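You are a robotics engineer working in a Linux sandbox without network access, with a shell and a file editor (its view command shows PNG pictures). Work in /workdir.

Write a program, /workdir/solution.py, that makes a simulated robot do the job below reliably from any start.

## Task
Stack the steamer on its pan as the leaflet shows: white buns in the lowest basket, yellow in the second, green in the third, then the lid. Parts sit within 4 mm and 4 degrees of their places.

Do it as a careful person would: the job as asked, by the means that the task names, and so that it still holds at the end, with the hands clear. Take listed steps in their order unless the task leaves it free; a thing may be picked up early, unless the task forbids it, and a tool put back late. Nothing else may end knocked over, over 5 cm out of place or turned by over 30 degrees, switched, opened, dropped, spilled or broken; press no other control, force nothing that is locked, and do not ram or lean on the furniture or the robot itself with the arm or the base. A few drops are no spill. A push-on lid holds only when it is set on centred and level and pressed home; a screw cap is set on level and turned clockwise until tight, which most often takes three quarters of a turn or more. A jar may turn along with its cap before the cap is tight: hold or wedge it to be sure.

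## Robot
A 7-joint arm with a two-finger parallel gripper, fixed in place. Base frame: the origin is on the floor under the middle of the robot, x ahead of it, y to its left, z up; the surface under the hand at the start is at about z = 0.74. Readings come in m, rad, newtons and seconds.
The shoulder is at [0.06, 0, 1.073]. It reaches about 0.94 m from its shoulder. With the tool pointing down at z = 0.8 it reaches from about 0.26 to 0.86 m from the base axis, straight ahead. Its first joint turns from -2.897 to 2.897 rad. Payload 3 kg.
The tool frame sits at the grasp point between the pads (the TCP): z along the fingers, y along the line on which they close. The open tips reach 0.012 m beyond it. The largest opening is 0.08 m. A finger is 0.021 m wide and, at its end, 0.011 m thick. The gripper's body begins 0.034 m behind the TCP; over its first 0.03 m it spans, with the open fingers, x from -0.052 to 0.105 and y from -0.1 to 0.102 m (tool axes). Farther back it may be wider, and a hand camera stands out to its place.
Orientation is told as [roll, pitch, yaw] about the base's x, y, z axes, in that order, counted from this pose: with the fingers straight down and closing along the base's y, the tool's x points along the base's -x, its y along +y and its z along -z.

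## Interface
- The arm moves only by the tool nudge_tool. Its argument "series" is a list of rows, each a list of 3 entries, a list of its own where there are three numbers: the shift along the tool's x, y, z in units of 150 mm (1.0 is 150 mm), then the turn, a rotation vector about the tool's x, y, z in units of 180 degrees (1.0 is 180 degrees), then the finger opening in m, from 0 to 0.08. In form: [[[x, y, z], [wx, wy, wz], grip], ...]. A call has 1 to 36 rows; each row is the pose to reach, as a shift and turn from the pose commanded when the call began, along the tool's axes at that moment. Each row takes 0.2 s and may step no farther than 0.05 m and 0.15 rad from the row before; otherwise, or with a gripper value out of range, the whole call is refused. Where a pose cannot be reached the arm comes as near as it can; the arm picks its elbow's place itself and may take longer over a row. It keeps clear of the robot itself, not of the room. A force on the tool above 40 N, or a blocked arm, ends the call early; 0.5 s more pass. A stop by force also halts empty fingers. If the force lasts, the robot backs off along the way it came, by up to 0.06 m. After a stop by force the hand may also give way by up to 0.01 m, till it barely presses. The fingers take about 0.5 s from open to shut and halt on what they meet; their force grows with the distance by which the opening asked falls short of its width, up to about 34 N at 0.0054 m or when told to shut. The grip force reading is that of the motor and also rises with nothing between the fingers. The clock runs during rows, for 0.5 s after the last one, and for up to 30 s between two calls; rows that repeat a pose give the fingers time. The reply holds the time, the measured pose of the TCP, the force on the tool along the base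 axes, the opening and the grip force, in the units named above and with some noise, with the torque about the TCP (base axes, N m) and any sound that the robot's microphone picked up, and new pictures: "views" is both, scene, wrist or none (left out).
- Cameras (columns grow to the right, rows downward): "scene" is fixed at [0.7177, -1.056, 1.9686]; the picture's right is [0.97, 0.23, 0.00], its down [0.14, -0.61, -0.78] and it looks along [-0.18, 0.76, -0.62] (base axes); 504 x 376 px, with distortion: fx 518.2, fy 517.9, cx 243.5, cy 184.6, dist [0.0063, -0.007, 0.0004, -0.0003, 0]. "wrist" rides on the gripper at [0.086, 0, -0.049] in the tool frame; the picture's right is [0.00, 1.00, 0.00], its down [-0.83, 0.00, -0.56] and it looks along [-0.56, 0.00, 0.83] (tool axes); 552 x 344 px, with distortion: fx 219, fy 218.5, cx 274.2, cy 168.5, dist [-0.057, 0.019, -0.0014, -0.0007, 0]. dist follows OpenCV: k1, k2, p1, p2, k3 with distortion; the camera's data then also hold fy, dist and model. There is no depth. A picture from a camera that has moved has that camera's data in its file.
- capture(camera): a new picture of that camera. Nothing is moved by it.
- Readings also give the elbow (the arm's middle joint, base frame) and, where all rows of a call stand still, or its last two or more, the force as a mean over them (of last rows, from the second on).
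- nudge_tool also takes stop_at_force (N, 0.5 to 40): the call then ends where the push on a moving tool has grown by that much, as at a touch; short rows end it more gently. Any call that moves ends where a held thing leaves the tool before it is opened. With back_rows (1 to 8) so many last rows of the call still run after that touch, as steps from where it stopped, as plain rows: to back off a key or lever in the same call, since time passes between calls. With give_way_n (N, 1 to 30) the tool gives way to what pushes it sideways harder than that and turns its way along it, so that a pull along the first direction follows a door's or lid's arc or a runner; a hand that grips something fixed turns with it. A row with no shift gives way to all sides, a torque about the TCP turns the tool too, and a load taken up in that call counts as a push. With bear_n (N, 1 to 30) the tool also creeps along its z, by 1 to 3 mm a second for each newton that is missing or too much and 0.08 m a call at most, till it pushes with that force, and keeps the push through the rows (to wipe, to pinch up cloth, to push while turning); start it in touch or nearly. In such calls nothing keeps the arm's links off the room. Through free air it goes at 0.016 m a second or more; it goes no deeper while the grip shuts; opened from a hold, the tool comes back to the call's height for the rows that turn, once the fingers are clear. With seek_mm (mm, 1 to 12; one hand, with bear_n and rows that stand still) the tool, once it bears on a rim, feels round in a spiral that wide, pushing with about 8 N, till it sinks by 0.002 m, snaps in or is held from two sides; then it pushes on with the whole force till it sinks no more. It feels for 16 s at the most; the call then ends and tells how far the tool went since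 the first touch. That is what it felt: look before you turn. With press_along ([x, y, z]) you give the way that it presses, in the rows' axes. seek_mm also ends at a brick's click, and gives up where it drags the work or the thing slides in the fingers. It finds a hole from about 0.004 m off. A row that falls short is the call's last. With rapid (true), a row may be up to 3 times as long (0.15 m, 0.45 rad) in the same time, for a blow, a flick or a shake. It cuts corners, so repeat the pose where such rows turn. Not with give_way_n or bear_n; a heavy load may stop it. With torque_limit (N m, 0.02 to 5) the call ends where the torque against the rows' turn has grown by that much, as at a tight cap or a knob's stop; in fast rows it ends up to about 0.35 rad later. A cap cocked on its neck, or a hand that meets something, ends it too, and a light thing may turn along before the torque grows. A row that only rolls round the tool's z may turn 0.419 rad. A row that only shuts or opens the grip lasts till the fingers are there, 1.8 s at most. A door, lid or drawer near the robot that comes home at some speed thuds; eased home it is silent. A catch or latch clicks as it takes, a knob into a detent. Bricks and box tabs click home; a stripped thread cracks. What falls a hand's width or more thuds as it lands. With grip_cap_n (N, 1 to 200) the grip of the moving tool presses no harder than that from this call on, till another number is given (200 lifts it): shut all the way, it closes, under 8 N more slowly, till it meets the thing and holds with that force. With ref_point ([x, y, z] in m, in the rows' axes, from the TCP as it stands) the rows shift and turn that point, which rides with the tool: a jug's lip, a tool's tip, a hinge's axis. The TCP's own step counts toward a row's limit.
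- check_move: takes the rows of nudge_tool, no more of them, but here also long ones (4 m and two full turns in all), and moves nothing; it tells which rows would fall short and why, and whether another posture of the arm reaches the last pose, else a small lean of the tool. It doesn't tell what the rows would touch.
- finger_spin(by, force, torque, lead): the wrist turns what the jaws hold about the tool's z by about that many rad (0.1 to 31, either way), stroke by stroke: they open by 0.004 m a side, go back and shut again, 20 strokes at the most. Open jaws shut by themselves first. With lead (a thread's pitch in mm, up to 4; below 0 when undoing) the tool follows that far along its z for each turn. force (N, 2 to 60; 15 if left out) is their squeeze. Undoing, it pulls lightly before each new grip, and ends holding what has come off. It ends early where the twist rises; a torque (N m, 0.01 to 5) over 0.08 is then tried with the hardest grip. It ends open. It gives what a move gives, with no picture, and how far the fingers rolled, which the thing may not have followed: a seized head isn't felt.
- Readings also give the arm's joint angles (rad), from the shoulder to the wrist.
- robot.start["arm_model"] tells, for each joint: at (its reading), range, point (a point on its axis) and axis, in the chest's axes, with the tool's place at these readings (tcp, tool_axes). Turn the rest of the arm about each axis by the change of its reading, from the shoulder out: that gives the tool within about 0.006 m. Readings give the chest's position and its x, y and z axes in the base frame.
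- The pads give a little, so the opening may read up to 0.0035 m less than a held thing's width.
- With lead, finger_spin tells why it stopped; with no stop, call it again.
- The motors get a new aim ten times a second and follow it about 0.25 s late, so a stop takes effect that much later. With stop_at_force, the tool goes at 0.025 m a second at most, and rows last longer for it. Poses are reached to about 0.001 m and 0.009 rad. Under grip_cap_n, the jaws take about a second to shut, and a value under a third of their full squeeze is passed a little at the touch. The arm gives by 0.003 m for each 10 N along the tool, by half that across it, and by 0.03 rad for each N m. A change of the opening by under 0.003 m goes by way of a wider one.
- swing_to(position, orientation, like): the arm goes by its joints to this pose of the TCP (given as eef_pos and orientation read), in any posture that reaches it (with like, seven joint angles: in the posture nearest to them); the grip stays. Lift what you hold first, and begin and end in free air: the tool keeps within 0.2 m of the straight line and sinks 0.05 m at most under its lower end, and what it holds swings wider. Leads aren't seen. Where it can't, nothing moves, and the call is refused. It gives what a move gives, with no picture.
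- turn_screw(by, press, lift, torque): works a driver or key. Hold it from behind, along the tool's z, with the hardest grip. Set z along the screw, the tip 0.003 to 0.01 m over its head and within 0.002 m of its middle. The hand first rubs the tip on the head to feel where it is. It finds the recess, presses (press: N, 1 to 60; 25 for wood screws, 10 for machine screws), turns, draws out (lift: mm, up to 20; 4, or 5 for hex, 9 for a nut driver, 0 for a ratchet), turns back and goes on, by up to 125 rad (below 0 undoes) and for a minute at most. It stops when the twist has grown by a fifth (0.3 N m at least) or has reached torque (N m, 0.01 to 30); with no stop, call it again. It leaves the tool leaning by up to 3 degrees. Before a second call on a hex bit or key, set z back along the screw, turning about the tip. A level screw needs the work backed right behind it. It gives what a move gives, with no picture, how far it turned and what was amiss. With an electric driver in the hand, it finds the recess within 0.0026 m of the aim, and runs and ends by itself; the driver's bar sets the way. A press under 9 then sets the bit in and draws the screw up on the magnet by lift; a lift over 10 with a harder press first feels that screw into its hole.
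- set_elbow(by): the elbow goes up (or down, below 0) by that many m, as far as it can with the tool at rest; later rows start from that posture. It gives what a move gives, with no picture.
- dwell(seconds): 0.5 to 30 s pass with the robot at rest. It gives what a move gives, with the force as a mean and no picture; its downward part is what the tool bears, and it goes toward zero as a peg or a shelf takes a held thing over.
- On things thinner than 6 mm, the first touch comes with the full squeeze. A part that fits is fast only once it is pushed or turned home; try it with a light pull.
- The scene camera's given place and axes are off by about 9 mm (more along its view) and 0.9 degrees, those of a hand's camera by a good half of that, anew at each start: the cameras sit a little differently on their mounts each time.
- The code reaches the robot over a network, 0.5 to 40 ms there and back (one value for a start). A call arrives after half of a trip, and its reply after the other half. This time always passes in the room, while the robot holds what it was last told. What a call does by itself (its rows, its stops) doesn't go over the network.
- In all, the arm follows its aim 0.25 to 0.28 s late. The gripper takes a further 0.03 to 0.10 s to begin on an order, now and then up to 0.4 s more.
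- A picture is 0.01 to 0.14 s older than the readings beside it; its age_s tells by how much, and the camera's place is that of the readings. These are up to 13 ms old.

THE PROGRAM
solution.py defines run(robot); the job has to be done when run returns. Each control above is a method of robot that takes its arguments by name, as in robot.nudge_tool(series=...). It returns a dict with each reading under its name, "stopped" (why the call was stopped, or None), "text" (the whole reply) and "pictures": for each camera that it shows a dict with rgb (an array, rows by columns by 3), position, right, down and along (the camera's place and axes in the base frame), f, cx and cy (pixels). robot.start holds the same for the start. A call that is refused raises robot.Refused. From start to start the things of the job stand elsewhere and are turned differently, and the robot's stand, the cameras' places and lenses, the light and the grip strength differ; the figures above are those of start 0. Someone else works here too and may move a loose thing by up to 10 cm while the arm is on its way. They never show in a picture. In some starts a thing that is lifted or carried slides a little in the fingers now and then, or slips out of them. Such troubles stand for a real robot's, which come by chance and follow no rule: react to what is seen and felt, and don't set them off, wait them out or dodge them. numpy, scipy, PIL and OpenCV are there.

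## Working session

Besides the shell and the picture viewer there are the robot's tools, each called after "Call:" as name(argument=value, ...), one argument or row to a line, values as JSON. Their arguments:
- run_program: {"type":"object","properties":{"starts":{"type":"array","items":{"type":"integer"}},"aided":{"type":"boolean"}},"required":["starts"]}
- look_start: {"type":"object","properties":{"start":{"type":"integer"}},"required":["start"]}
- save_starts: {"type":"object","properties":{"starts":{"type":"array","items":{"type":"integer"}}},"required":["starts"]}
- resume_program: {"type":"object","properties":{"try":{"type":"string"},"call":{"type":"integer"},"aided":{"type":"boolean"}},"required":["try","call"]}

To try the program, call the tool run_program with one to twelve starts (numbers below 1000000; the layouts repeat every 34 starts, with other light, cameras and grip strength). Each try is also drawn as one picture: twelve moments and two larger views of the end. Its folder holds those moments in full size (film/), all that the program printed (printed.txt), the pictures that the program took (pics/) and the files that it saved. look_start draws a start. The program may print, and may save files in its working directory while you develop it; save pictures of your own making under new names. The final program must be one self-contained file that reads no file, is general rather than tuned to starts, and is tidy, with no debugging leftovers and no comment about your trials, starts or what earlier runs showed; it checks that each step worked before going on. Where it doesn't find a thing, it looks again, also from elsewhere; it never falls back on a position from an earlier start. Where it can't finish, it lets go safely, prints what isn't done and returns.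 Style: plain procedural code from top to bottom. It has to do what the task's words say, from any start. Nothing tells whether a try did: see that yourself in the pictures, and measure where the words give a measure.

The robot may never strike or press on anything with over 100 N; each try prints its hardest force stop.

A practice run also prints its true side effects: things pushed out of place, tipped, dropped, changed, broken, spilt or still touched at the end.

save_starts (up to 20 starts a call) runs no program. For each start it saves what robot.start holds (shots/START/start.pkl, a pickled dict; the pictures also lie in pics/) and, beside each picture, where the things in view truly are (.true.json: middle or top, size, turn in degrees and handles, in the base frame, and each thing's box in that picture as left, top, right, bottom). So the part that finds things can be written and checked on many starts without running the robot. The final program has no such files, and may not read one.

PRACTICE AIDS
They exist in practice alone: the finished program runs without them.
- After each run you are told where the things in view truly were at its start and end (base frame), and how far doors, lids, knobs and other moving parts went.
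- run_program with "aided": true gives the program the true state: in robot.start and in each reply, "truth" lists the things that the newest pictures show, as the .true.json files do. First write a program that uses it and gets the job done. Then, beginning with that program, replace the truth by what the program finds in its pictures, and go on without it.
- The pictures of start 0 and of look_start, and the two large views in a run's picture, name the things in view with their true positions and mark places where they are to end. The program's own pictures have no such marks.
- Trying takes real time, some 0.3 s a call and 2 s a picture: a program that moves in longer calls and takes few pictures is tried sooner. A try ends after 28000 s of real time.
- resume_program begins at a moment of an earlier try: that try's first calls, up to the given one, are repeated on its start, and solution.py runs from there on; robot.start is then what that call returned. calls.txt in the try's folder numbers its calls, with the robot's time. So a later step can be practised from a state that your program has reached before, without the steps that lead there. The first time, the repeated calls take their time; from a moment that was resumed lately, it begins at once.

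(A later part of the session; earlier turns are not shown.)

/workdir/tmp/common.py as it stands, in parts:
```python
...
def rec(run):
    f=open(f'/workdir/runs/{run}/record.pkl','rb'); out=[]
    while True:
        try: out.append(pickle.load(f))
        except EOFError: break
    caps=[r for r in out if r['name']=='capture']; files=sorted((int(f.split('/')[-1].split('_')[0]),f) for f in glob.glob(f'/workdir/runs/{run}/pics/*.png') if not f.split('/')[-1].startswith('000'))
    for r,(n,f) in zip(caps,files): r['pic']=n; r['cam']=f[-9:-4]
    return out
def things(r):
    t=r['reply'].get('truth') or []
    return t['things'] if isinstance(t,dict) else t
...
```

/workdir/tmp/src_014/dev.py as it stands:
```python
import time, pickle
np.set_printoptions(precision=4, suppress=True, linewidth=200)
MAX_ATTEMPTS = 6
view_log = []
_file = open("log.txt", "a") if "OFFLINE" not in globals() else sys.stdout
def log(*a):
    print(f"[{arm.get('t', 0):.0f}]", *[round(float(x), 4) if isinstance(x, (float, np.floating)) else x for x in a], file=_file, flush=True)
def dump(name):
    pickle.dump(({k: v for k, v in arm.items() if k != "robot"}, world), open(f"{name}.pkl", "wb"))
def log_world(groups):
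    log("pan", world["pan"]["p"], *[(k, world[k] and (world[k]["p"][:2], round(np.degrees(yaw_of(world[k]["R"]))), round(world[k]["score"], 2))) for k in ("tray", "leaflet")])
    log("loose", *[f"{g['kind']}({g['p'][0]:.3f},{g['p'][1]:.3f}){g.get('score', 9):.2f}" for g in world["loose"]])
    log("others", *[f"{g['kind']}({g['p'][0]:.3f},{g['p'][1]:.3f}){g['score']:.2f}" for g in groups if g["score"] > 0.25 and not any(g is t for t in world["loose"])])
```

```bash
cd /workdir && cat src/f_job.py
```

```text
# ---------------------------------------------------------------- close looks

def not_found(thing):
    thing["measured"] = False
    world["missed"].append((thing["kind"], thing["p"]))
    return Trouble(f"the {name_of(thing['kind'])} is not where it was")


def find_pan():
    pan = world["pan"]
    for roll, distance in ((None, 0.2), (1.5, 0.24)):
        view = look_at(pan["p"] + PAN_H * UP, distance, (0.42, 0.2, 0.0), roll)
        place = measure_pan(view, pan["p"], 0.014)
        axes = None if place is None else read_handles(view, place)
        if axes is not None:
            pan.update(p=place, R=axes)
            return
    raise not_found(pan)


def find_basket(basket):
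    """Its liner gives the pose; a slanting look at its stitches tells which way it is turned."""
    for leans, roll in (((0.3, 0.1, -0.1), None), ((0.0, -0.2), 1.5)):
        pose = measure_basket(look_at(basket["p"] + LINER_H * UP, 0.19, leans, roll), guesses_round(basket["p"]))
        if pose:
            break
    else:
        raise not_found(basket)
    basket.update(p=pose[0], R=pose[1])
    for roll in (None, 0.8, -0.8, 0.0):
        axes = read_stitches(look_at(basket["p"] + 0.04 * UP, 0.25, (-0.48, -0.35, -0.2), roll), *pose)
        log("stitches", roll, axes is not None and np.degrees(yaw_of(axes)))
        if axes is not None:
            basket["R"] = axes
            return


def find_lid(lid):
    for leans, roll in (((0.42, 0.2, 0.0), None), ((0.2, 0.0, -0.2), 1.5)):
        view = look_at(lid["p"] + LID_H * UP, 0.2, leans, roll)
        pose = measure_lid(view, lid["p"], np.eye(3), np.eye(6)[:2], 0.016)
        if pose:
            lid.update(p=pose[0], R=pose[1])
            return
    raise not_found(lid)


def find_top_basket():
    """Measure the top basket, follow the stack if it has been shifted, and return the picture."""
    top = world["stack"][-1]
    for distance, roll in ((0.15, None), (0.2, 1.5), (0.26, 0.0)):
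        view = look_at(top["p"] + LINER_H * UP, distance, (0.42, 0.2, 0.0), roll)
        pose = measure_basket(view, [(top["p"], top["R"])], least=8)
        if pose is None:
            spotted = [(place, top["R"]) for kind, place, _ in spot_things(view, top["p"][2]) if kind == "basket"]
            pose = measure_basket(view, spotted, least=8)
        if pose and abs(pose[0][2] - top["p"][2]) < 0.015:
            break
    else:
        raise Trouble("the top basket is not in sight")
    if apart(pose[0], top["p"]) > 0.006:
        twist = turn_z(yaw_of(pose[1] @ top["R"].T))
        for thing in [world["pan"]] + world["stack"][:-1] + world["laid"]:
            thing["p"] = np.r_[pose[0][:2], top["p"][2]] + twist @ (thing["p"] - top["p"])
            thing["R"] = twist @ thing["R"]
    top.update(p=np.r_[pose[0][:2], top["p"][2]], R=turn_z(yaw_of(pose[1])))
    return view


def check_rim(view):
    """Make sure that the top basket is still where it was."""
    top = world["stack"][-1]["p"]
    place, _, share = fit_outline([view], [circle(RIM_R, BASKET_H - 0.002, 144)], top, np.eye(3),
                                  [("yellow", 1.0, True)], np.eye(6)[:2], 0.008)
    log("rim", place - top, share)
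    if share < 0.2 or apart(place, top) > 0.006:
        log("RIM TROUBLE")


def stack_middle():
    """Halfway between the pan's axis and the top basket's, at that basket's height."""
    top = (world["stack"] or [world["pan"]])[-1]["p"]
    return np.r_[(top[:2] + world["pan"]["p"][:2]) / 2, top[2]]


def bun_places():
    return stack_middle() + circle(BUN_RING, LINER_H, 3) @ world["pan"]["R"].T


def in_stack(thing):
    return apart(thing["p"], world["pan"]["p"]) < RIM_R


def inspect_buns():
    """Note which buns lie right in the top basket; strays in it count as loose."""
    view = find_top_basket()
    top, colour = world["stack"][-1], COLOURS[len(world["stack"]) - 1]
    pixels = pair_holes(view, find_holes(view, top["p"], top["R"]), top["p"], top["R"], 0.0015)[1]
    world["laid"] = [bun for bun in world["laid"] if bun["kind"] != colour]
    world["loose"] = [thing for thing in world["loose"] if not in_stack(thing)]
    goals, found = bun_places(), []
    for start in np.r_[goals, 2 * goals.mean(axis=0) - goals, [goals.mean(axis=0)]]:
        place = measure_bun([view], colour, start, np.eye(6)[:2], 0.018, on_paper=True)
        if place is None or apart(place, top["p"]) > 0.047 or any(apart(place, other) < 0.044 for other in found):
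            continue
        middle = project(view, place + BUN_WAIST * UP)
        size = np.linalg.norm(project(view, place + circle(BUN_R, BUN_WAIST)) - middle, axis=1).min()
        if np.sum(np.linalg.norm(pixels - middle, axis=1) < 0.85 * size) < 2:
            found.append(place)
            right = min(apart(place, goal) for goal in goals) < tolerance() + 0.0003
            log("inspect", colour, min(apart(place, goal) for goal in goals), view_log[-1:])
            world["laid" if right else "loose"].append({"kind": colour, "p": place, "R": np.eye(3)})


def measure_again(thing, view, reach):
    """Update a thing's pose from a picture taken on the way to it."""
    kind = thing["kind"]
    if kind == "basket":
        pose = measure_basket(view, [(thing["p"], thing["R"])], least=10)
    elif kind == "lid":
        pose = measure_lid(view, thing["p"], thing["R"], np.eye(6)[:2], reach)
    else:
        on_paper = thing["p"][2] > world["table"] + 0.008
        place = measure_bun([view], kind, thing["p"], np.eye(6)[:2], reach, on_paper)
        pose = None if place is None else (place, thing["R"])
    if pose is None:
        raise not_found(thing)
    log("seen", kind, pose[0], "moved", pose[0] - thing["p"], view_log[-1:])
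    thing.update(p=pose[0], R=pose[1], measured=True)


def measure_held(view):
    """Update where the held thing sits in the fingers."""
    held = arm["held"]
    place, axes = arm["p"] + arm["R"] @ held["p"], arm["R"] @ held["R"]
    x, y, z = arm["R"].T
    none = np.zeros(3)
    if held["kind"] == "basket":
        swung = [turn(angle * way) for angle, way in ((0, y), (0.15, y), (-0.15, y), (0.15, x), (-0.15, x))]
        pose = measure_basket(view, [(arm["p"] + swing @ (place - arm["p"]), swing @ axes) for swing in swung], least=10)
    elif held["kind"] == "lid":
        pose = measure_lid(view, place, axes, [[*x, *none], [*z, *none], [*y, *none], [*none, *y]], 0.008)
    else:
        across = unit(np.cross(y, place + BUN_WAIST * axes[:, 2] - camera(view)[0]))
        found = measure_bun([view], held["kind"], place, [[*across, *none], [*y, *none]], 0.006, True, axes)
        pose = None if found is None else (found, axes)
    if pose is None:
        log("held not seen")
        return False
    log("held", held["kind"], (pose[0] - place) @ arm["R"], np.degrees(Rotation.from_matrix(axes.T @ pose[1]).as_rotvec()), view_log[-1:])
    held.update(p=(pose[0] - arm["p"]) @ arm["R"], R=arm["R"].T @ pose[1])
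    return True


# ---------------------------------------------------------------- choosing how to hold things

def grips_for(kind):
    """Ways to hold a thing, by grip and side: the tool's places and axes in its frame, and costs."""
    sides = all_turns(36)
    if kind == "basket":
        sides = all_turns(WALL_FACETS, turn_z(np.pi / WALL_FACETS))
        grips = [([0, side * WALL_R, 0.039], lean, 4 * lean) for side in (-1, 1) for lean in (0, 0.2)]
    elif kind == "lid":
        grips = [([0, 0, 0.039], lean, 4 * abs(lean)) for lean in (0, 0.12, 0.24, 0.36, -0.15)]
    else:
        grips = [(BUN_WAIST * UP - tool_axes(0, lean) @ [x, 0, z], lean, 2 * abs(lean) + extra)
                 for x in (-0.006, 0.006) for z, extra in ((0.007, 0), (0.011, 0.3), (0.014, 3))
                 for lean in (0, 0.1, 0.2, 0.3, 0.45, 0.6, 0.7, 0.8, -0.1, -0.2, -0.3, -0.4)]
        grips = [(offset, lean, cost) for offset, lean, cost in grips
                 if offset[2] - 0.012 * np.cos(lean) - 0.0095 * abs(np.sin(lean)) > 0.003]
    return (np.concatenate([sides @ offset for offset, _, _ in grips]),
            np.concatenate([sides @ tool_axes(0, lean) for _, lean, _ in grips]),
            np.outer([cost for _, _, cost in grips], np.ones(len(sides))))


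def openings_for(kind):
    """The opening to come in with, a narrower one for tight places, one to let go, and the width when held."""
    return {"basket": (0.036, 0.026, 0.026, 0.012), "lid": (0.05, 0.04, 0.04, 0.0285)}.get(kind, (0.066, 0.055, 0.052, 0.0465))


def cost_of(places, axes, openings, rings, least=0.0003):
    """How awkward it is to come down on each pose; infinite where less than the least gap is left."""
    joints, span = posture(places, axes)
    fits = reachable(joints, span) & reachable(*posture(places + 0.04 * UP, axes))
    gap = np.zeros(len(places))
    if fits.any():
        gap[fits] = np.clip(clearance(places[fits], axes[fits], joints[fits], openings, rings), 0, 0.015)
    strain = 0.1 * np.abs(joints[:, 6] + 0.8) + 0.15 * roll_needed(joints) + 10 * np.maximum(0.27 - span, 0)
    return np.where(gap > least, 0.007 / (gap + 0.001) + strain + ill_luck(joints), np.inf)


def choose_grip(thing, rings, goal=None):
    """The best (cost, place, axes, opening) to take a thing with, so that it can also reach its goal.

    A goal is a place, axes, and the number of turns at which the thing looks the same.
    """
    offsets, axes, base = grips_for(thing["kind"])
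    wide, narrow, release, width = openings_for(thing["kind"])
    if goal:
        place, pose, count = goal
        putting = cost_of(place + offsets @ pose.T, pose @ axes, [release], rings, least=0.004)
        base = base + np.tile(np.minimum(2 * putting.reshape(len(base), count, -1).min(axis=1), 10), count)
    places, poses = thing["p"] + offsets @ thing["R"].T, thing["R"] @ axes
    cost = base.ravel() + [cost_of(places, poses, [wide, width], rings), cost_of(places, poses, [narrow], rings) + 0.4]
    which, best = np.unravel_index(cost.argmin(), cost.shape)
    return cost.min(), offsets[best], axes[best], (wide, narrow)[which]


def held_at(places, turns):
    """The tool poses that bring the held thing to these places and axes."""
    axes = turns @ arm["held"]["R"].T
    return places - axes @ arm["held"]["p"], axes


def choose_turn(place, turns, rings):
    """The best (cost, axes) of the held thing for setting it down at a place."""
    places, axes = held_at(place, turns)
    cost = cost_of(places, axes, openings_for(arm["held"]["kind"])[2:3], rings, least=0.003)
    return cost.min(), turns[cost.argmin()]


def upright_at(place, opening, rings):
    """The best (cost, axes) for the tool to stand upright at a place."""
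    axes = all_turns(36, TOOL_DOWN)
    cost = cost_of(np.tile(place, (36, 1)), axes, [opening], rings)
    return cost.min(), axes[cost.argmin()]


def all_turns(count, axes=np.eye(3)):
    return Rotation.from_rotvec(np.arange(count)[:, None] * 2 * np.pi / count * UP).as_matrix() @ axes


# ---------------------------------------------------------------- taking and putting

def rise(height, step=0.012):
    place, axes = arm["aim"]
    place = pull_in_reach(place + height * UP, axes, margin=0.001)
    if glide(place, axes, step) and glide(place, axes, step):
        raise Trouble("the hand was stopped")


def grip(thing, goal=None):
    """Look at a thing from just above it, come down and shut the fingers on it."""
    kind = thing["kind"]
    for _ in range(2):
        cost, offset, axes, opening = choose_grip(thing, obstacles(thing), goal)
        if not np.isfinite(cost):
            raise Trouble(f"the fingers have no room round the {name_of(kind)}")
        log("grip", kind, cost, offset, np.degrees(yaw_of(axes)), np.degrees(tilt_of(-axes)), opening)
        pose, before = thing["R"] @ axes, thing["p"]
        travel(pull_in_reach(before + thing["R"] @ offset + 0.07 * UP, pose, margin=0.001), pose)
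        measure_again(thing, photo(), 0.012)
        if apart(before, thing["p"]) < 0.002 or cost < 2:
            break
    place, pose = thing["p"] + thing["R"] @ offset, thing["R"] @ axes
    arm["grip"] = opening
    if creep(place + 0.04 * UP, pose, step=0.008, force=4) or creep(place, pose, step=0.005, force=4):
        avoid(arm["joints"])
        raise Trouble(f"the fingers met something on the way to the {name_of(kind)}")
    set_grip(0, cap=15 if kind in COLOURS else 200)
    log("closed", arm["width"], arm["p"] - place)
    if abs(arm["width"] - openings_for(kind)[3]) > 0.005:
        avoid(arm["joints"])
        set_grip(opening)
        raise Trouble(f"the fingers missed the {name_of(kind)}")
    pose = arm["R"].T @ thing["R"]
    between = (thing["p"] - arm["p"]) @ arm["R"]
    between[1] = -(offset @ axes)[1]
    arm["held"] = {"kind": kind, "p": between, "R": pose, "width": arm["width"]}


def release():
    """Open the fingers a little and draw them out upwards."""
    opening = openings_for(arm["held"]["kind"])[2]
    arm["held"] = None
    set_grip(opening)
    rise(0.024, step=0.003)
    rise(0.04)
    set_grip(OPEN)


def take(thing, goal=None):
    """Grip a loose thing and lift it."""
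    grip(thing, goal)
    world["loose"] = without(world["loose"], thing)
    rise(0.02, step=0.004)
    rise(0.05)
    measure_held(photo())


def put(place, axes):
    """Lower the held thing to a pose until it rests, let go and rise. Returns the thing."""
    kind = arm["held"]["kind"]
    slack = 0.008 if kind in COLOURS else 0.004
    for _ in range(2):
        tool, pose = held_at(place, axes)
        travel(pull_in_reach(tool + 0.065 * UP, pose, margin=0.001), pose)
        view = photo()
        if kind in COLOURS and apart(place, world["pan"]["p"]) < RIM_R:
            check_rim(view)
        measure_held(view)
        tool, pose = held_at(place, axes)
        if not any(creep(tool + height * UP, pose, step, force=3)
                   for height, step in ((0.045, 0.005), (0.013, 0.004), (0.003, 0.002))):
            if not glide(tool - 0.007 * UP, pose, step=0.001, force=2):
                raise Trouble(f"there is nothing under the {name_of(kind)}")
        log("touch", arm["p"] - tool)
        if arm["p"][2] < tool[2] + slack:
            release()
            return {"kind": kind, "p": place, "R": axes}
        avoid(arm["joints"])
        rise(0.05)
    raise Trouble(f"the {name_of(kind)} does not go down")


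def free_spots(radius):
    """Free places on the table, between those where parts have stood, the handiest first."""
    spots = np.array([[*(a + share * (b - a)), world["table"]] for share in (0, 0.25, 0.5, 0.75, 1)
                      for a, b in itertools.combinations(world["area"], 2)]).reshape(-1, 3)
    room = np.minimum(gap_to(spots + 0.006 * UP, obstacles(), within=0.2) - radius, 0.08)
    cost = [0.3 * apart(spot, arm["p"]) + abs(apart(spot, arm["shoulder"]) - 0.56) for spot in spots] - 4 * room
    chosen = []
    for i in np.argsort(cost):
        if room[i] > 0.008 and all(apart(spots[i], other) > 0.05 for other in chosen):
            chosen.append(spots[i])
    return chosen


def put_aside():
    """Set the held thing down on the table, where it is easy to take again."""
    kind = arm["held"]["kind"]
    best = (np.inf, None, None)
    for place in free_spots(BUN_R if kind in COLOURS else RIM_R):
        cost, axes = choose_turn(place, all_turns(36), obstacles())
        if cost < best[0] and kind in COLOURS:
            cost += 2 * upright_at(place + 0.02 * UP, OPEN, obstacles(levels=COLOURS.index(kind) + 1))[0]
        if cost < best[0]:
            best = (cost, place, axes)
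        if best[0] < 2.5:
            break
    if best[1] is None:
        raise Trouble(f"there is no free spot for the {name_of(kind)}")
    log("aside", best[0], best[1])
    thing = put(*best[1:])
    world["loose"].append(dict(thing, R=np.eye(3)) if kind in COLOURS else thing)


# ---------------------------------------------------------------- the job

def tolerance():
    """How far a part may be off before it is moved again; this grows while there is no headway."""
    return min(0.002 + 0.0003 * world["stalls"], 0.0033)


def next_seat():
    """Where the underside of the next basket, or of the lid, belongs."""
    return np.r_[stack_middle()[:2], world["table"] + PAN_SEAT + BASKET_SEAT * len(world["stack"])]


def basket_turns():
    return all_turns(2, world["pan"]["R"] @ turn_z(np.pi / 2))


def clear_shadow():
    """Move buns that would be hard to reach behind the taller stack, as long as that is easiest."""
    level = len(world["stack"])
    for bun in [thing for thing in world["loose"] if thing["kind"] in COLOURS]:
        def cost_at(levels):
            gone = [thing for thing in world["loose"] if thing["kind"] in COLOURS[level:levels][:COLOURS.index(bun["kind"]) - level]]
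            return choose_grip(bun, obstacles(bun, *gone, levels=levels))[0]

        costs = [cost_at(levels) for levels in range(level, COLOURS.index(bun["kind"]) + 2)]
        if costs[-1] > costs[0] + 2.5 and min(costs[1:]) > costs[0] - 0.5:
            log("shadow", np.array(costs))
            take(bun)
            put_aside()


def add_basket():
    if not world["stack"]:
        find_pan()
    clear_shadow()
    basket = min(loose("basket"), key=lambda thing: apart(thing["p"], world["pan"]["p"]))
    find_basket(basket)
    seat, turns = next_seat(), basket_turns()
    take(basket, (seat, turns[0], 2))
    basket = put(seat, choose_turn(seat, turns, obstacles())[1])
    world["loose"].append(basket)
    view = look_at(seat + LINER_H * UP, 0.15, (0.42, 0.2, 0.0))
    pose = measure_basket(view, guesses_round(seat, basket["R"]))
    if pose is None:
        world["loose"].pop()
        raise Trouble("the basket is not on the stack")
    basket.update(p=pose[0], R=pose[1])
    log("placed basket", pose[0] - seat, np.degrees(Rotation.from_matrix(pose[1] @ basket["R"].T).as_rotvec()))
    if apart(pose[0], seat) < 0.005 and abs(pose[0][2] - seat[2]) < 0.0025 and tilt_of(pose[1]) < np.radians(2):
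        basket.update(p=np.r_[pose[0][:2], seat[2]], R=turn_z(yaw_of(pose[1])))
        world["stack"].append(world["loose"].pop())


def top_is_askew():
    top = world["stack"][-1]
    twist = wrap(yaw_of(top["R"] @ basket_turns()[0].T), np.pi)
    return max(apart(top["p"], world["pan"]["p"]), 0.05 * abs(twist)) > tolerance()


def centre_top():
    """Slide the top basket, with what is in it, onto the pan's axis."""
    top = world["stack"][-1]
    log("centring", top["p"] - world["pan"]["p"])
    axes = max(basket_turns(), key=lambda axes: np.trace(axes.T @ top["R"]))
    grip(top)
    glide(*held_at(np.r_[world["pan"]["p"][:2], top["p"][2]], axes), step=0.001, force=8)
    release()
    top["R"] = axes
    inspect_buns()


def add_bun(colour):
    top = world["stack"][-1]["p"]
    bun = min(loose(colour), key=lambda thing: apart(thing["p"], top))
    others = [thing for thing in world["laid"] + without(world["loose"], bun) if thing["kind"] == colour and in_stack(thing)]
    free = [goal for goal in bun_places() if all(apart(goal, other["p"]) > 0.03 for other in others)]
    goal = min(free, key=lambda place: apart(place, bun["p"])) if in_stack(bun) else free[0]
    take(bun, (goal, world["pan"]["R"], 36))
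    cost, axes = choose_turn(goal, all_turns(180), obstacles())
    log("put cost", cost)
    if np.isfinite(cost):
        world["laid"].append(put(goal, axes))
        inspect_buns()
    else:
        put_aside()


def knob_height(lid):
    """How far the lid's knob stands above where it should, felt with the fingertips."""
    knob = lid["p"] + (KNOB_H + 0.012) * UP
    pose = upright_at(knob + 0.01 * UP, 0, obstacles())[1]
    travel(knob + 0.025 * UP, pose)
    set_grip(0.004)
    creep(knob + 0.008 * UP, pose, step=0.003, force=3)
    glide(knob - 0.006 * UP, pose, step=0.001, force=2)
    height = arm["p"][2] - knob[2]
    rise(0.04)
    set_grip(OPEN)
    return height


def add_lid():
    lid = loose("lid")[0]
    find_lid(lid)
    seat, turns = next_seat(), all_turns(4, world["pan"]["R"])
    take(lid, (seat, turns[0], 4))
    lid = put(seat, choose_turn(seat, turns, obstacles())[1])
    world["loose"].append(lid)
    find_lid(lid)
    twist, height = wrap(yaw_of(lid["R"] @ turns[0].T), np.pi / 2), knob_height(lid)
    log("placed lid", lid["p"] - seat, np.degrees(twist), height)
    if max(apart(lid["p"], world["pan"]["p"]) - 0.0005, 0.05 * abs(twist), height) < tolerance():
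        world["laid"].append(world["loose"].pop())
    else:
        lid["p"] = lid["p"] + max(height, 0) * UP


def next_step():
    level = len(world["stack"])
    if level and top_is_askew() and not any(thing["kind"] == "lid" and in_stack(thing) for thing in world["loose"]):
        centre_top()
    elif level and still_needed(COLOURS[level - 1]):
        add_bun(COLOURS[level - 1])
    elif level < 3:
        add_basket()
    else:
        add_lid()


def free_hand():
    """After a trouble: get clear, and set down whatever is still held."""
    if arm["held"]:
        put_aside()
    else:
        rise(0.07 if arm["p"][2] < world["table"] + 0.3 else 0.0, step=0.006)
        set_grip(OPEN)


def run(robot):
    robot = Recorder(robot)  # dev
    arm.update(robot=robot, grip=OPEN, held=None, failed=[])
    take_reading(robot.start)
    arm["aim"] = (arm["p"], arm["R"])
    arm["shoulder"] = np.array(robot.start["chest position"]) + robot.start["arm_model"]["point"][0]
    world.update(mount=np.zeros(6), table=0.74, pan=None, tray=None, leaflet=None,
                 loose=[], stack=[], laid=[], area=[], missed=[], stalls=0)
    most, troubles, surveyed = 0, 0, False
    while most < 13 and world["stalls"] < MAX_STALLS:
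        try:
            if not surveyed:
                if troubles:
                    free_hand()
                survey(offset=np.radians((0, 8, -8)[troubles % 3]))
                surveyed = True
            next_step()
        except (Trouble, robot.Refused) as trouble:
            print(f"Looking again: {trouble}.")
            log("TROUBLE", trouble); dump(f"trouble{troubles}")
            troubles, surveyed = troubles + 1, False
        count = len(world["stack"]) + len(world["laid"])
        world["stalls"] = 0 if count > most else world["stalls"] + 1
        most = max(most, count)
    if most == 13:
        view_from(azimuth_of(world["pan"]["p"]), 0.49)
        print("The steamer is stacked.")
    else:
        print("Not done")
```

```bash
cd /workdir && cat tmp/lg.sh tmp/common.py tmp/aid.py; echo ------; cat runs/022_start36/log.txt | cut -c1-190 | head -150
```

```text
#!/bin/bash
# lg.sh RUN [from] [to]
awk -v a=${2:-0} -v b=${3:-99999} '{t=substr($1,2,length($1)-2)+0; if (t>=a && t<=b) print}' runs/$1/log.txt | grep -v -E "others|\] pan \[|loose|stitches|handles" | sed -e 's/the force on the tool changed b[y]*//' -e 's/\[ *-\?0\. *-\?0\. *-\?0\.\]//' -e "s/{'stop_at_force': \(.\)}/F\1/" -e 's/  */ /g' | cut -c1-150 | grep -v "stopped.*F2"
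OFFLINE=1
import sys,glob,pickle,time,json; sys.path.insert(0,'/workdir/tmp')
from truth import truth
exec(''.join(open('/workdir/src/'+f).read() for f in ('a_head.py','dev.py','b_see.py','c_measure.py','d_move.py','e_survey.py','f_job.py')))
arm["shoulder"]=np.array([0.06,0,1.073]); arm["failed"]=[]
world.update(mount=np.zeros(6), table=0.74, pan=None, tray=None, leaflet=None, loose=[], stack=[], laid=[], spots=[], missed=[], stalls=0)
def pic(run,n):
    d=json.load(open(f'/workdir/runs/{run}/pics/{n:03d}_wrist.json')); d['rgb']=cv2.imread(f'/workdir/runs/{run}/pics/{n:03d}_wrist.png')[...,::-1].copy(); return d
def V(run,n,op=0.08):
    p=pic(run,n); A=np.array([p[k] for k in ("right","down","along")]).T@np.array([[0, 1, 0], [-CAMERA_ALONG[2], 0, CAMERA_ALONG[0]], CAMERA_ALONG]); v=make_view(p,np.array(p["position"])-A@CAMERA_AT,op); v['rgb']=p['rgb']; return v
def nums(run): return sorted(int(f.split('/')[-1][:-10]) for f in glob.glob(f'/workdir/runs/{run}/pics/*_wrist.png'))
def calib(run):
    import re
    l=[l for l in open(f'/workdir/runs/{run}/printed.txt') if 'calibration' in l][-1]
    x=np.array(l.split('[')[2].split(']')[0].split(),float); world.update(mount=x[:6],table=x[8]); return x
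def rec(run):
    f=open(f'/workdir/runs/{run}/record.pkl','rb'); out=[]
    while True:
        try: out.append(pickle.load(f))
        except EOFError: break
    caps=[r for r in out if r['name']=='capture']; files=sorted((int(f.split('/')[-1].split('_')[0]),f) for f in glob.glob(f'/workdir/runs/{run}/pics/*.png') if not f.split('/')[-1].startswith('000'))
    for r,(n,f) in zip(caps,files): r['pic']=n; r['cam']=f[-9:-4]
    return out
def things(r):
    t=r['reply'].get('truth') or []
    return t['things'] if isinstance(t,dict) else t
def restore(r):
    arm["failed"]=[]
    arm.update(r['arm']); world.update(r['world'])
def RV(run,r):
    restore(r); p=pic(run,r['pic']); v=make_view(p,r['arm']['p'],r['arm']['width']); v['rgb']=p['rgb']; return v


_measure_bun = measure_bun
def measure_bun(views, colour, place, freedoms, reach, on_paper=False, axes=np.eye(3)):
    things = arm["truth"]["things"] if isinstance(arm["truth"], dict) else arm["truth"]
    true = [np.array(t["centre"]) - BUN_H / 2 * UP for t in things if t["name"] == colour + " bun"]
    true = [p for p in true if np.linalg.norm(p - place) < max(1.4 * reach, 0.02)]
    view_log.append(1)
    if not true:
        return None
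    p = min(true, key=lambda p: np.linalg.norm(p - place))
    if not arm["held"]:
        p[2] = place[2]
    return p
_inspect = inspect_buns
def inspect_buns():
    _inspect()
    if len([b for b in world["laid"] if b["kind"] == COLOURS[len(world["stack"]) - 1]]) == 3:
        look_at(world["stack"][-1]["p"] + LINER_H * UP, 0.16, (0.42, 0.2, 0.0), 1.5)
------
[17] #16 pan [0.2952 0.3944 0.74  ] ('tray', (array([0.5152, 0.4994]), 0, 0.92)) ('leaflet', (array([0.3502, 0.7344]), 91, 0.91))
[17] #16 loose basket(0.080,0.585)0.89 basket(-0.212,0.434)0.59 basket(0.079,0.376)0.56 lid(0.299,0.601)1.00 green(0.504,0.432)1.00 green(0.623,0.318)1.00 green(0.450,0.665)1.00 yellow(0.600
[17] #16 others pan(0.295,0.394)0.69 white(0.338,1.017)0.29 white(0.459,0.156)0.27 white(0.576,0.151)0.26
[47] #27 calibration 5 [ 0.0002  0.0025 -0.0029  0.0123 -0.0191  0.028   0.0821  0.585   0.7405  0.3564] 0.2601
[47] #27 pan [0.2998 0.3797 0.7405] ('tray', (array([0.5198, 0.4897]), 88, 0.94)) ('leaflet', (array([0.3648, 0.7247]), 90, 0.87))
[47] #27 loose basket(0.089,0.582)0.91 basket(0.082,0.373)0.60 basket(-0.211,0.436)0.60 lid(0.309,0.594)1.00 green(0.508,0.423)1.00 green(0.625,0.307)1.00 green(0.461,0.654)1.00 yellow(0.603
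[47] #27 others pan(0.300,0.380)0.70 yellow(0.499,0.548)0.33 yellow(0.606,0.391)0.33 white(0.539,0.306)0.33 white(0.434,0.309)0.31 white(0.573,0.147)0.26 white(0.609,0.549)0.25
[62] #29 pan [0.2932 0.3853 0.7405] 1.0
[62] #29 handles 86.5 0.8924
[82] #33 stitches None -13.6405
[82] #33 grip basket 1.8609 [-0.0144  0.0726  0.039 ] 11.25 0.0 0.036
[84] #35 seen basket [0.0784 0.3751 0.7406] moved [-0.0035  0.0004  0.    ] []
[90] #38 closed 0.0117 [ 0.0003 -0.0005  0.0004]
[94] #41 held basket [-0.0034 -0.0012  0.0002] [ 0.1329 -0.1711 -2.2036] []
[97] #44 held basket [ 0.0001 -0.0002  0.    ] [-0.0119  0.0688 -0.0605] []
[102] #49 stopped stopped in row 5: the force on the tool changed by as much as was asked; the commanded pos [0.2848 0.4581 0.8507] [-1.0, -0.1, -1.0] 3
[104] #52 stopped stopped in row 4: the force on the tool changed by as much as was asked; the commanded pos [0.2848 0.458  0.8495] [0.6, -0.5, -0.6] 3
[104] #52 touch [0.0007 0.0003 0.0075]
[106] #55 held basket [ 0.0005  0.0001 -0.0002] [ 0.0413 -0.74   -0.0144] []
[112] #60 stopped stopped in row 3: the force on the tool changed by as much as was asked; the commanded pos [0.2844 0.4572 0.8511] [-1.0, 0.6, -0.2] 3
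[113] #63 stopped stopped in row 3: the force on the tool changed by as much as was asked; the commanded pos [0.2846 0.4577 0.851 ] [0.3, 0.2, -0.2] 3
[113] #63 touch [0.0004 0.     0.0091]
[115] #64 TROUBLE the basket does not go down
[115] #64 aside 0.6016 [0.082  0.3726 0.7405]
[118] #68 held basket [-0.0001 -0.0001  0.0002] [ 0.1521  0.0369 -0.0795] []
[126] #72 stopped stopped in row 4: the force on the tool changed by as much as was asked; the commanded pos [0.0355 0.4285 0.7815] [0.6, 0.4, -1.9] 2
[126] #72 touch [0.0009 0.0005 0.0016]
[150] #91 pan [0.2938 0.3784 0.7405] ('tray', (array([0.5188, 0.4909]), 88, 0.94)) ('leaflet', (array([0.3588, 0.7234]), 90, 0.89))
[150] #91 loose basket(0.088,0.581)0.92 basket(-0.211,0.432)0.76 basket(0.087,0.373)0.59 lid(0.308,0.593)1.00 green(0.507,0.423)1.00 green(0.625,0.308)1.00 green(0.461,0.655)1.00 yellow(0.49
[150] #91 others pan(0.294,0.378)0.72 green(0.620,0.294)0.33 white(0.434,0.308)0.31
[163] #93 pan [0.2934 0.3831 0.7405] 0.9306
[163] #93 handles 86.5 0.8228
[183] #97 stitches None 29.7979
[183] #97 grip basket 2.0433 [0.0411 0.0615 0.039 ] -33.75 0.0 0.036
[185] #99 seen basket [0.0828 0.3758 0.7402] moved [-0.0035  0.0013 -0.0003] []
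[185] #99 grip basket 1.6811 [0.0615 0.0411 0.039 ] -56.25 0.0 0.036
[186] #101 seen basket [0.0837 0.3764 0.7407] moved [0.0009 0.0006 0.0005] []
[192] #104 closed 0.0116 [ 0.0004 -0.0001 -0.0007]
[196] #108 stopped stopped in row 6: the held thing left the tool; the commanded pose is now the measured one [0.1164 0.443  0.8504] [-0.1, -0.4, -0.3] None
[196] #108 TROUBLE the basket slipped out
[218] #125 pan [0.2938 0.38   0.7405] ('tray', (array([0.5188, 0.49  ]), 88, 0.96)) ('leaflet', (array([0.3638, 0.725 ]), 90, 0.87))
[218] #125 loose basket(0.089,0.582)0.89 basket(0.088,0.378)0.57 basket(-0.207,0.438)0.57 lid(0.310,0.593)1.00 green(0.509,0.424)1.00 green(0.625,0.307)1.00 green(0.461,0.655)1.00 yellow(0.6
[218] #125 others pan(0.294,0.380)0.70 white(0.314,1.025)0.33 yellow(0.605,0.392)0.33 green(0.625,0.292)0.33 white(0.535,0.307)0.31 white(0.433,0.310)0.29 white(0.446,0.128)0.28
[233] #127 pan [0.2931 0.3832 0.7405] 0.9583
[233] #127 handles 86.5 0.813
[252] #131 stitches None 27.744
[252] #131 grip basket 2.105 [0.0615 0.0411 0.039 ] -56.25 0.0 0.036
[254] #133 seen basket [0.0835 0.3815 0.7407] moved [-0.0022  0.0017  0.    ] []
[254] #133 grip basket 1.5593 [0.0615 0.0411 0.039 ] -56.25 0.0 0.036
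[256] #135 seen basket [0.0835 0.3813 0.7408] moved [-0.     -0.0001  0.0001] []
[262] #138 closed 0.0116 [ 0.0014 -0.0001  0.0004]
[265] #141 held basket [-0.0035 -0.0012  0.0002] [-0.0939 -0.1455 -2.0244] []
[268] #144 held basket [ 0.     -0.0001  0.    ] [-0.0073  0.0669  0.0138] []
[274] #149 stopped stopped in row 5: the force on the tool changed by as much as was asked; the commanded pos [0.358 0.418 0.85 ] [0.1, 1.3, -1.4] 3
[275] #152 stopped stopped in row 4: the force on the tool changed by as much as was asked; the commanded pos [0.3568 0.4181 0.8504] [-0.4, -0.8, -0.7] 3
[275] #152 touch [-0.0004  0.0001  0.0083]
[277] #155 held basket [ 0.0004  0.0001 -0.0002] [-0.5213 -0.1935 -0.089 ] []
[283] #160 stopped stopped in row 3: the force on the tool changed by as much as was asked; the commanded pos [0.3576 0.4184 0.854 ] [-0.3, 0.2, 0.3] 3
[284] #163 stopped stopped in row 4: the force on the tool changed by as much as was asked; the commanded pos [0.3574 0.4182 0.8533] [-0.6, -0.1, -0.5] 3
[284] #163 touch [0.0003 0.0001 0.0113]
[286] #164 TROUBLE the basket does not go down
[286] #164 aside 0.546 [0.082  0.3726 0.7405]
[289] #168 held basket [0.0015 0.     0.0056] [-1.7182 -1.5314 -0.0012] []
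[296] #172 stopped stopped in row 5: the force on the tool changed by as much as was asked; the commanded pos [0.1052 0.4424 0.786 ] [0.8, -0.7, -0.9] 2
[296] #172 touch [0.0004 0.0003 0.0008]
[319] #190 pan [0.3004 0.3806 0.7405] ('tray', (array([0.5179, 0.4906]), 88, 0.94)) ('leaflet', (array([0.3654, 0.7256]), 92, 0.85))
[319] #190 loose basket(0.089,0.582)0.91 basket(-0.210,0.436)0.60 basket(0.087,0.371)0.59 lid(0.308,0.593)1.00 green(0.507,0.424)1.00 green(0.624,0.307)1.00 green(0.461,0.655)1.00 yellow(0.6
[319] #190 others pan(0.300,0.381)0.70 green(0.512,0.409)0.33 yellow(0.498,0.548)0.33 yellow(0.605,0.389)0.33 white(0.537,0.304)0.33 white(0.432,0.307)0.31 white(0.453,0.159)0.28 white(0.357
[332] #192 pan [0.2929 0.3834 0.7405] 0.9306
[332] #192 handles 86.5 0.83
[348] #196 stitches None 39.9578
[348] #196 grip basket 2.7036 [-0.0144  0.0726  0.039 ] 11.25 0.0 0.036
[350] #198 seen basket [0.0835 0.3692 0.7407] moved [-0.0033 -0.0019 -0.    ] []
[350] #198 grip basket 2.9723 [0.0726 0.0144 0.039 ] -78.75 11.4592 0.036
[353] #200 seen basket [0.0853 0.374  0.7399] moved [ 0.0018  0.0048 -0.0008] []
[359] #203 closed 0.0115 [ 0.0006 -0.0005  0.0002]
[363] #206 held basket [-0.0034 -0.0017 -0.    ] [-0.0532 -0.5809 -1.969 ] []
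[366] #209 held basket [-0.0001 -0.      0.0001] [0.0087 0.067  0.004 ] []
[371] #214 stopped stopped in row 5: the force on the tool changed by as much as was asked; the commanded pos [0.3666 0.3915 0.8493] [-0.2, 1.8, -0.4] 3
[373] #217 stopped stopped in row 4: the force on the tool changed by as much as was asked; the commanded pos [0.3657 0.3918 0.8484] [-0.7, 0.1, 0.0] 3
[373] #217 touch [0.0004 0.0003 0.0066]
[375] #220 held basket [-0.0002 -0.0001 -0.    ] [-0.0165 -0.053  -0.1622] []
[381] #225 stopped stopped in row 5: the force on the tool changed by as much as was asked; the commanded pos [0.3661 0.3917 0.8491] [-0.6, -0.3, -0.8] 3
[382] #228 stopped stopped in row 5: the force on the tool changed by as much as was asked; the commanded pos [0.3654 0.3921 0.8475] [0.4, 0.0, -0.6] 3
[382] #228 touch [0.0001 0.0006 0.0057]
[384] #229 TROUBLE the basket does not go down
[384] #229 aside 0.539 [0.082  0.3726 0.7405]
[388] #233 held basket [-0.0005 -0.0001  0.003 ] [-0.1279 -0.4016  0.0422] []
[395] #237 stopped stopped in row 5: the force on the tool changed by as much as was asked; the commanded pos [0.1076 0.4413 0.7828] [-0.3, -1.4, -0.5] 2
[395] #237 touch [0.0003 0.0002 0.0005]
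[414] #255 pan [0.2923 0.3797 0.7405] ('tray', (array([0.5173, 0.4897]), 88, 0.91)) ('leaflet', (array([0.3573, 0.7247]), 91, 0.9))
[414] #255 loose basket(0.088,0.581)0.92 basket(-0.211,0.434)0.76 basket(0.085,0.369)0.59 lid(0.309,0.593)1.00 green(0.508,0.423)1.00 green(0.624,0.307)1.00 green(0.460,0.655)1.00 yellow(0.4
[414] #255 others pan(0.292,0.380)0.73 green(0.513,0.411)0.33 green(0.622,0.294)0.33 white(0.532,0.306)0.33 white(0.436,0.308)0.31 white(-0.162,0.206)0.25
[427] #257 pan [0.2931 0.383  0.7405] 0.9444
[427] #257 handles 86.0 0.8112
[443] #261 stitches None 59.8081
[443] #261 grip basket 2.922 [0.0144 0.0726 0.039 ] -11.25 0.0 0.036
[445] #263 seen basket [0.0825 0.369  0.7405] moved [-0.0027 -0.0014  0.0004] []
[445] #263 grip basket 3.0741 [0.0144 0.0726 0.039 ] 168.75 11.4592 0.036
[450] #265 seen basket [0.0847 0.3669 0.7403] moved [ 0.0022 -0.0021 -0.0002] []
[456] #268 closed 0.0116 [ 0.001  -0.0006  0.0006]
[460] #271 held basket [ 0.0013 -0.0011  0.0003] [ 0.1186  0.0702 -2.5537] []
[464] #274 held basket [-0.      0.0001  0.0001] [ 0.1071 -0.0092  0.0274] []
[472] #278 stopped stopped in row 4: the force on the tool changed by as much as was asked; the commanded pos [0.3104 0.4563 0.8424] [0.0, 0.4, -0.6] 2
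[472] #278 touch [-0.0007  0.0003  0.0005]
[480] #284 placed basket [0.0017 0.001  0.0004] [0. 0. 0.]
[480] #284 centring [0.0017 0.001  0.062 ]
[480] #284 grip basket 0.6169 [-0.0144  0.0726  0.039 ] -168.75 0.0 0.036
[482] #286 seen basket [0.2911 0.3828 0.8013] moved [-0.0038 -0.0012 -0.0012] []
[488] #289 closed 0.0116 [ 0.0001 -0.0004  0.    ]
[498] #296 grip white 6.3126 [0.007  0.0012 0.0213] 10.0 5.7296 0.066
[507] #300 seen white [0.429  0.329  0.7405] moved [-0.0003  0.0054  0.    ] [1]
[507] #300 grip white 6.3132 [0.007  0.0012 0.0213] 10.0 5.7296 0.055
[509] #302 seen white [0.429  0.329  0.7405] moved [0. 0. 0.] [1]
[515] #305 closed 0.046 [0.     0.0004 0.0003]
[519] #308 held white [ 0.0001  0.0005 -0.    ] [0. 0. 0.] [1]
[519] #308 put cost 2.1201
[525] #312 rim [0.0043 0.0012 0.    ] 0.439
[525] #312 held white [-0.0002 -0.0004  0.0004] [ 0. -0.  0.] [1]
[532] #316 stopped stopped in row 4: the force on the tool changed by as much as was asked; the commanded pos [0.2958 0.4116 0.8344] [0.2, -0.2, -0.2] 2
[532] #316 touch [ 0.     -0.0007  0.0007]
[540] #322 inspect white 0.0008 [1]
[540] #322 grip white 4.0207 [ 0.0054 -0.0045  0.0213] 140.0 5.7296 0.066
[546] #326 seen white [0.53   0.331  0.7405] moved [-0.0019  0.008   0.    ] [1]
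[546] #326 grip white 3.8941 [ 0.0035 -0.0061  0.0213] 120.0 5.7296 0.066
[548] #328 seen white [0.53   0.331  0.7405] moved [0. 0. 0.] [1]
[554] #331 closed 0.0466 [ 0.0001 -0.0001 -0.0007]
[558] #334 held white [-0.0005 -0.0002  0.0006] [-0.  0.  0.] [1]
[558] #334 put cost 1.4726
[561] #337 rim [ 0.0012 -0.0022  0.    ] 0.3091
[561] #337 held white [ 0.0004  0.0005 -0.    ] [-0. -0. -0.] [1]
[568] #341 stopped stopped in row 5: the force on the tool changed by as much as was asked; the commanded pos [0.2668 0.37   0.8335] [0.9, 0.1, 0.8] 2
[568] #341 touch [-0.0003 -0.0003  0.0006]
[576] #347 inspect white 0.0006 [1]
[576] #347 inspect white 0.0003 [1]
[576] #347 centring [0.0009 0.0003 0.0608]
[576] #347 grip basket 0.5699 [ 0.0411 -0.0615  0.039 ] -146.25 0.0 0.036
[578] #349 seen basket [0.2969 0.3837 0.8025] moved [0.0029 0.0004 0.0012] [1]
[584] #352 closed 0.0117 [-0.0006 -0.0004 -0.0001]
[594] #359 inspect white 0.0026 [1]
[594] #359 inspect white 0.002 [1]
[594] #359 grip white 7.0396 [-0.     -0.0071  0.0213] -90.0 5.7296 0.055
[597] #361 seen white [0.293  0.418  0.8129] moved [0. 0. 0.] [1]
[603] #364 closed 0.0453 [-0.0007 -0.0005  0.0003]
[607] #367 held white [ 0.0001 -0.0003  0.0005] [-0. -0. -0.] [1]
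[607] #367 put cost 1.8749
[608] #369 rim [0.0023 0.0011 0.    ] 0.4286
[608] #369 held white [ 0.0004 -0.     -0.    ] [0. 0. 0.] [1]
[615] #373 stopped stopped in row 6: the force on the tool changed by as much as was asked; the commanded pos [0.2945 0.4119 0.8347] [-0.2, -0.5, -0.2] 2
[615] #373 touch [ 0.0002 -0.0005 -0.0004]
```

```bash
cd /workdir && grep -H calibration runs/02[12]_*/log.txt runs/016_*/log.txt | cut -c1-200; cat > tmp/t22.py <<'E'
exec(open('/workdir/tmp/common.py').read())
run=sys.argv[1]
R=rec(run)
for r in R[14:29]:
    rp=r['reply']
    print(r['n'],r['name'],r['by'][:4],np.round(rp['eef_pos'],4),np.round(rp['orientation'],3),np.round(rp['joint angles'],2),rp['stopped'], r.get('pic'))
    if r['name']=='capture':
        print('    ',[(t['name'],t['centre'],t.get('yaw_deg',t.get('turn'))) for t in things(r) if 'basket' in t['name']])
E
python3 tmp/t22.py 022_start36
```

```text
runs/021_start0/log.txt:[49] #27 calibration 5 [ 0.005  -0.0046 -0.0115  0.002  -0.0042  0.0065  0.1158  0.4659  0.7403  0.3244] 0.1054
runs/021_start31/log.txt:[48] #27 calibration 5 [ 0.0027  0.0035  0.0016 -0.0113  0.0119 -0.0017  0.3052  0.4661  0.7395 -0.5205] 0.1092
runs/021_start36/log.txt:[46] #27 calibration 5 [-0.0019  0.0004 -0.0027  0.0004 -0.0011 -0.0063  0.0821  0.5855  0.7402  0.3937] 0.1791
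runs/021_start38/log.txt:[47] #28 calibration 5 [ 0.0019  0.0006  0.002   0.0021  0.0087 -0.0069  0.0644  0.6082  0.74   -0.0451] 0.1434
runs/021_start46/log.txt:[50] #28 calibration 5 [-0.0015 -0.0024  0.0019  0.0078  0.0111  0.005   0.0235  0.5837  0.7402  0.415 ] 0.0852
runs/021_start55/log.txt:[56] #34 calibration 5 [-0.0011 -0.002   0.004  -0.0196  0.0005  0.0042  0.1678  0.4868  0.7398  0.1558] 0.1166
runs/022_start0/log.txt:[45] #27 calibration 5 [ 0.0052 -0.0048 -0.0113  0.0011 -0.0036 -0.0051  0.1158  0.466   0.7402  0.3364] 0.0894
runs/022_start31/log.txt:[47] #27 calibration 5 [ 0.0026  0.0039  0.0012 -0.0099  0.0116  0.0016  0.3052  0.4659  0.7398 -0.5232] 0.1008
runs/022_start36/log.txt:[47] #27 calibration 5 [ 0.0002  0.0025 -0.0029  0.0123 -0.0191  0.028   0.0821  0.585   0.7405  0.3564] 0.2601
runs/022_start38/log.txt:[53] #28 calibration 5 [ 0.002   0.0009  0.0019  0.003   0.0077 -0.0059  0.0644  0.6083  0.7402 -0.0464] 0.1553
runs/022_start46/log.txt:[49] #27 calibration 5 [-0.0014 -0.0024  0.0023  0.0079  0.0115 -0.0022  0.0235  0.5838  0.7399  0.422 ] 0.0837
runs/022_start55/log.txt:[59] #33 calibration 5 [-0.0014 -0.0017  0.0041 -0.018  -0.0006  0.0184  0.1679  0.4868  0.7396  0.1417] 0.155
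runs/016_start0/log.txt:[46] #27 calibration 5 [ 0.0052 -0.0046 -0.0118  0.0015 -0.0057  0.013   0.1158  0.4658  0.7406  0.3179] 0.0926
runs/016_start1/log.txt:[48] #28 calibration 5 [-0.0012  0.0012 -0.0063 -0.0008  0.0072 -0.0063  0.618  -0.0268  0.74   -0.4728] 0.1623
runs/016_start21/log.txt:[44] #27 calibration 5 [-0.0005  0.0035  0.0016  0.0009 -0.0022 -0.0064  0.168   0.4866  0.7404  0.1817] 0.101
runs/016_start31/log.txt:[44] #27 calibration 5 [ 0.0029  0.0039  0.0017 -0.0089  0.0113 -0.0004  0.3052  0.466   0.7393 -0.5215] 0.1061
runs/016_start4/log.txt:[44] #27 calibration 5 [-0.0018 -0.0009  0.0029  0.0022  0.0034 -0.001  -0.1704  0.5403  0.7405 -0.1879] 0.1665
runs/016_start9/log.txt:[43] #27 calibration 5 [ 0.003   0.0021  0.0074 -0.0026 -0.0067  0.0187  0.0842  0.5682  0.7393  0.3009] 0.106
15 swing_to ['command', 'swing', 'travel', 'view_from'] [0.6795 0.1492 1.1697] [0.005 0.333 0.239] [ 0.23  0.58  0.    0.94  0.    1.96 -0.  ] None NoneTraceback (most recent call last):
  File "/workdir/tmp/t22.py", line 6, in <module>
    print(r['n'],r['name'],r['by'][:4],np.round(rp['eef_pos'],4),np.round(rp['orientation'],3),np.round(rp['joint angles'],2),rp['stopped'], r.get('pic'))
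                                                ~~^^^^^^^^^^^
KeyError: 'eef_pos'
```

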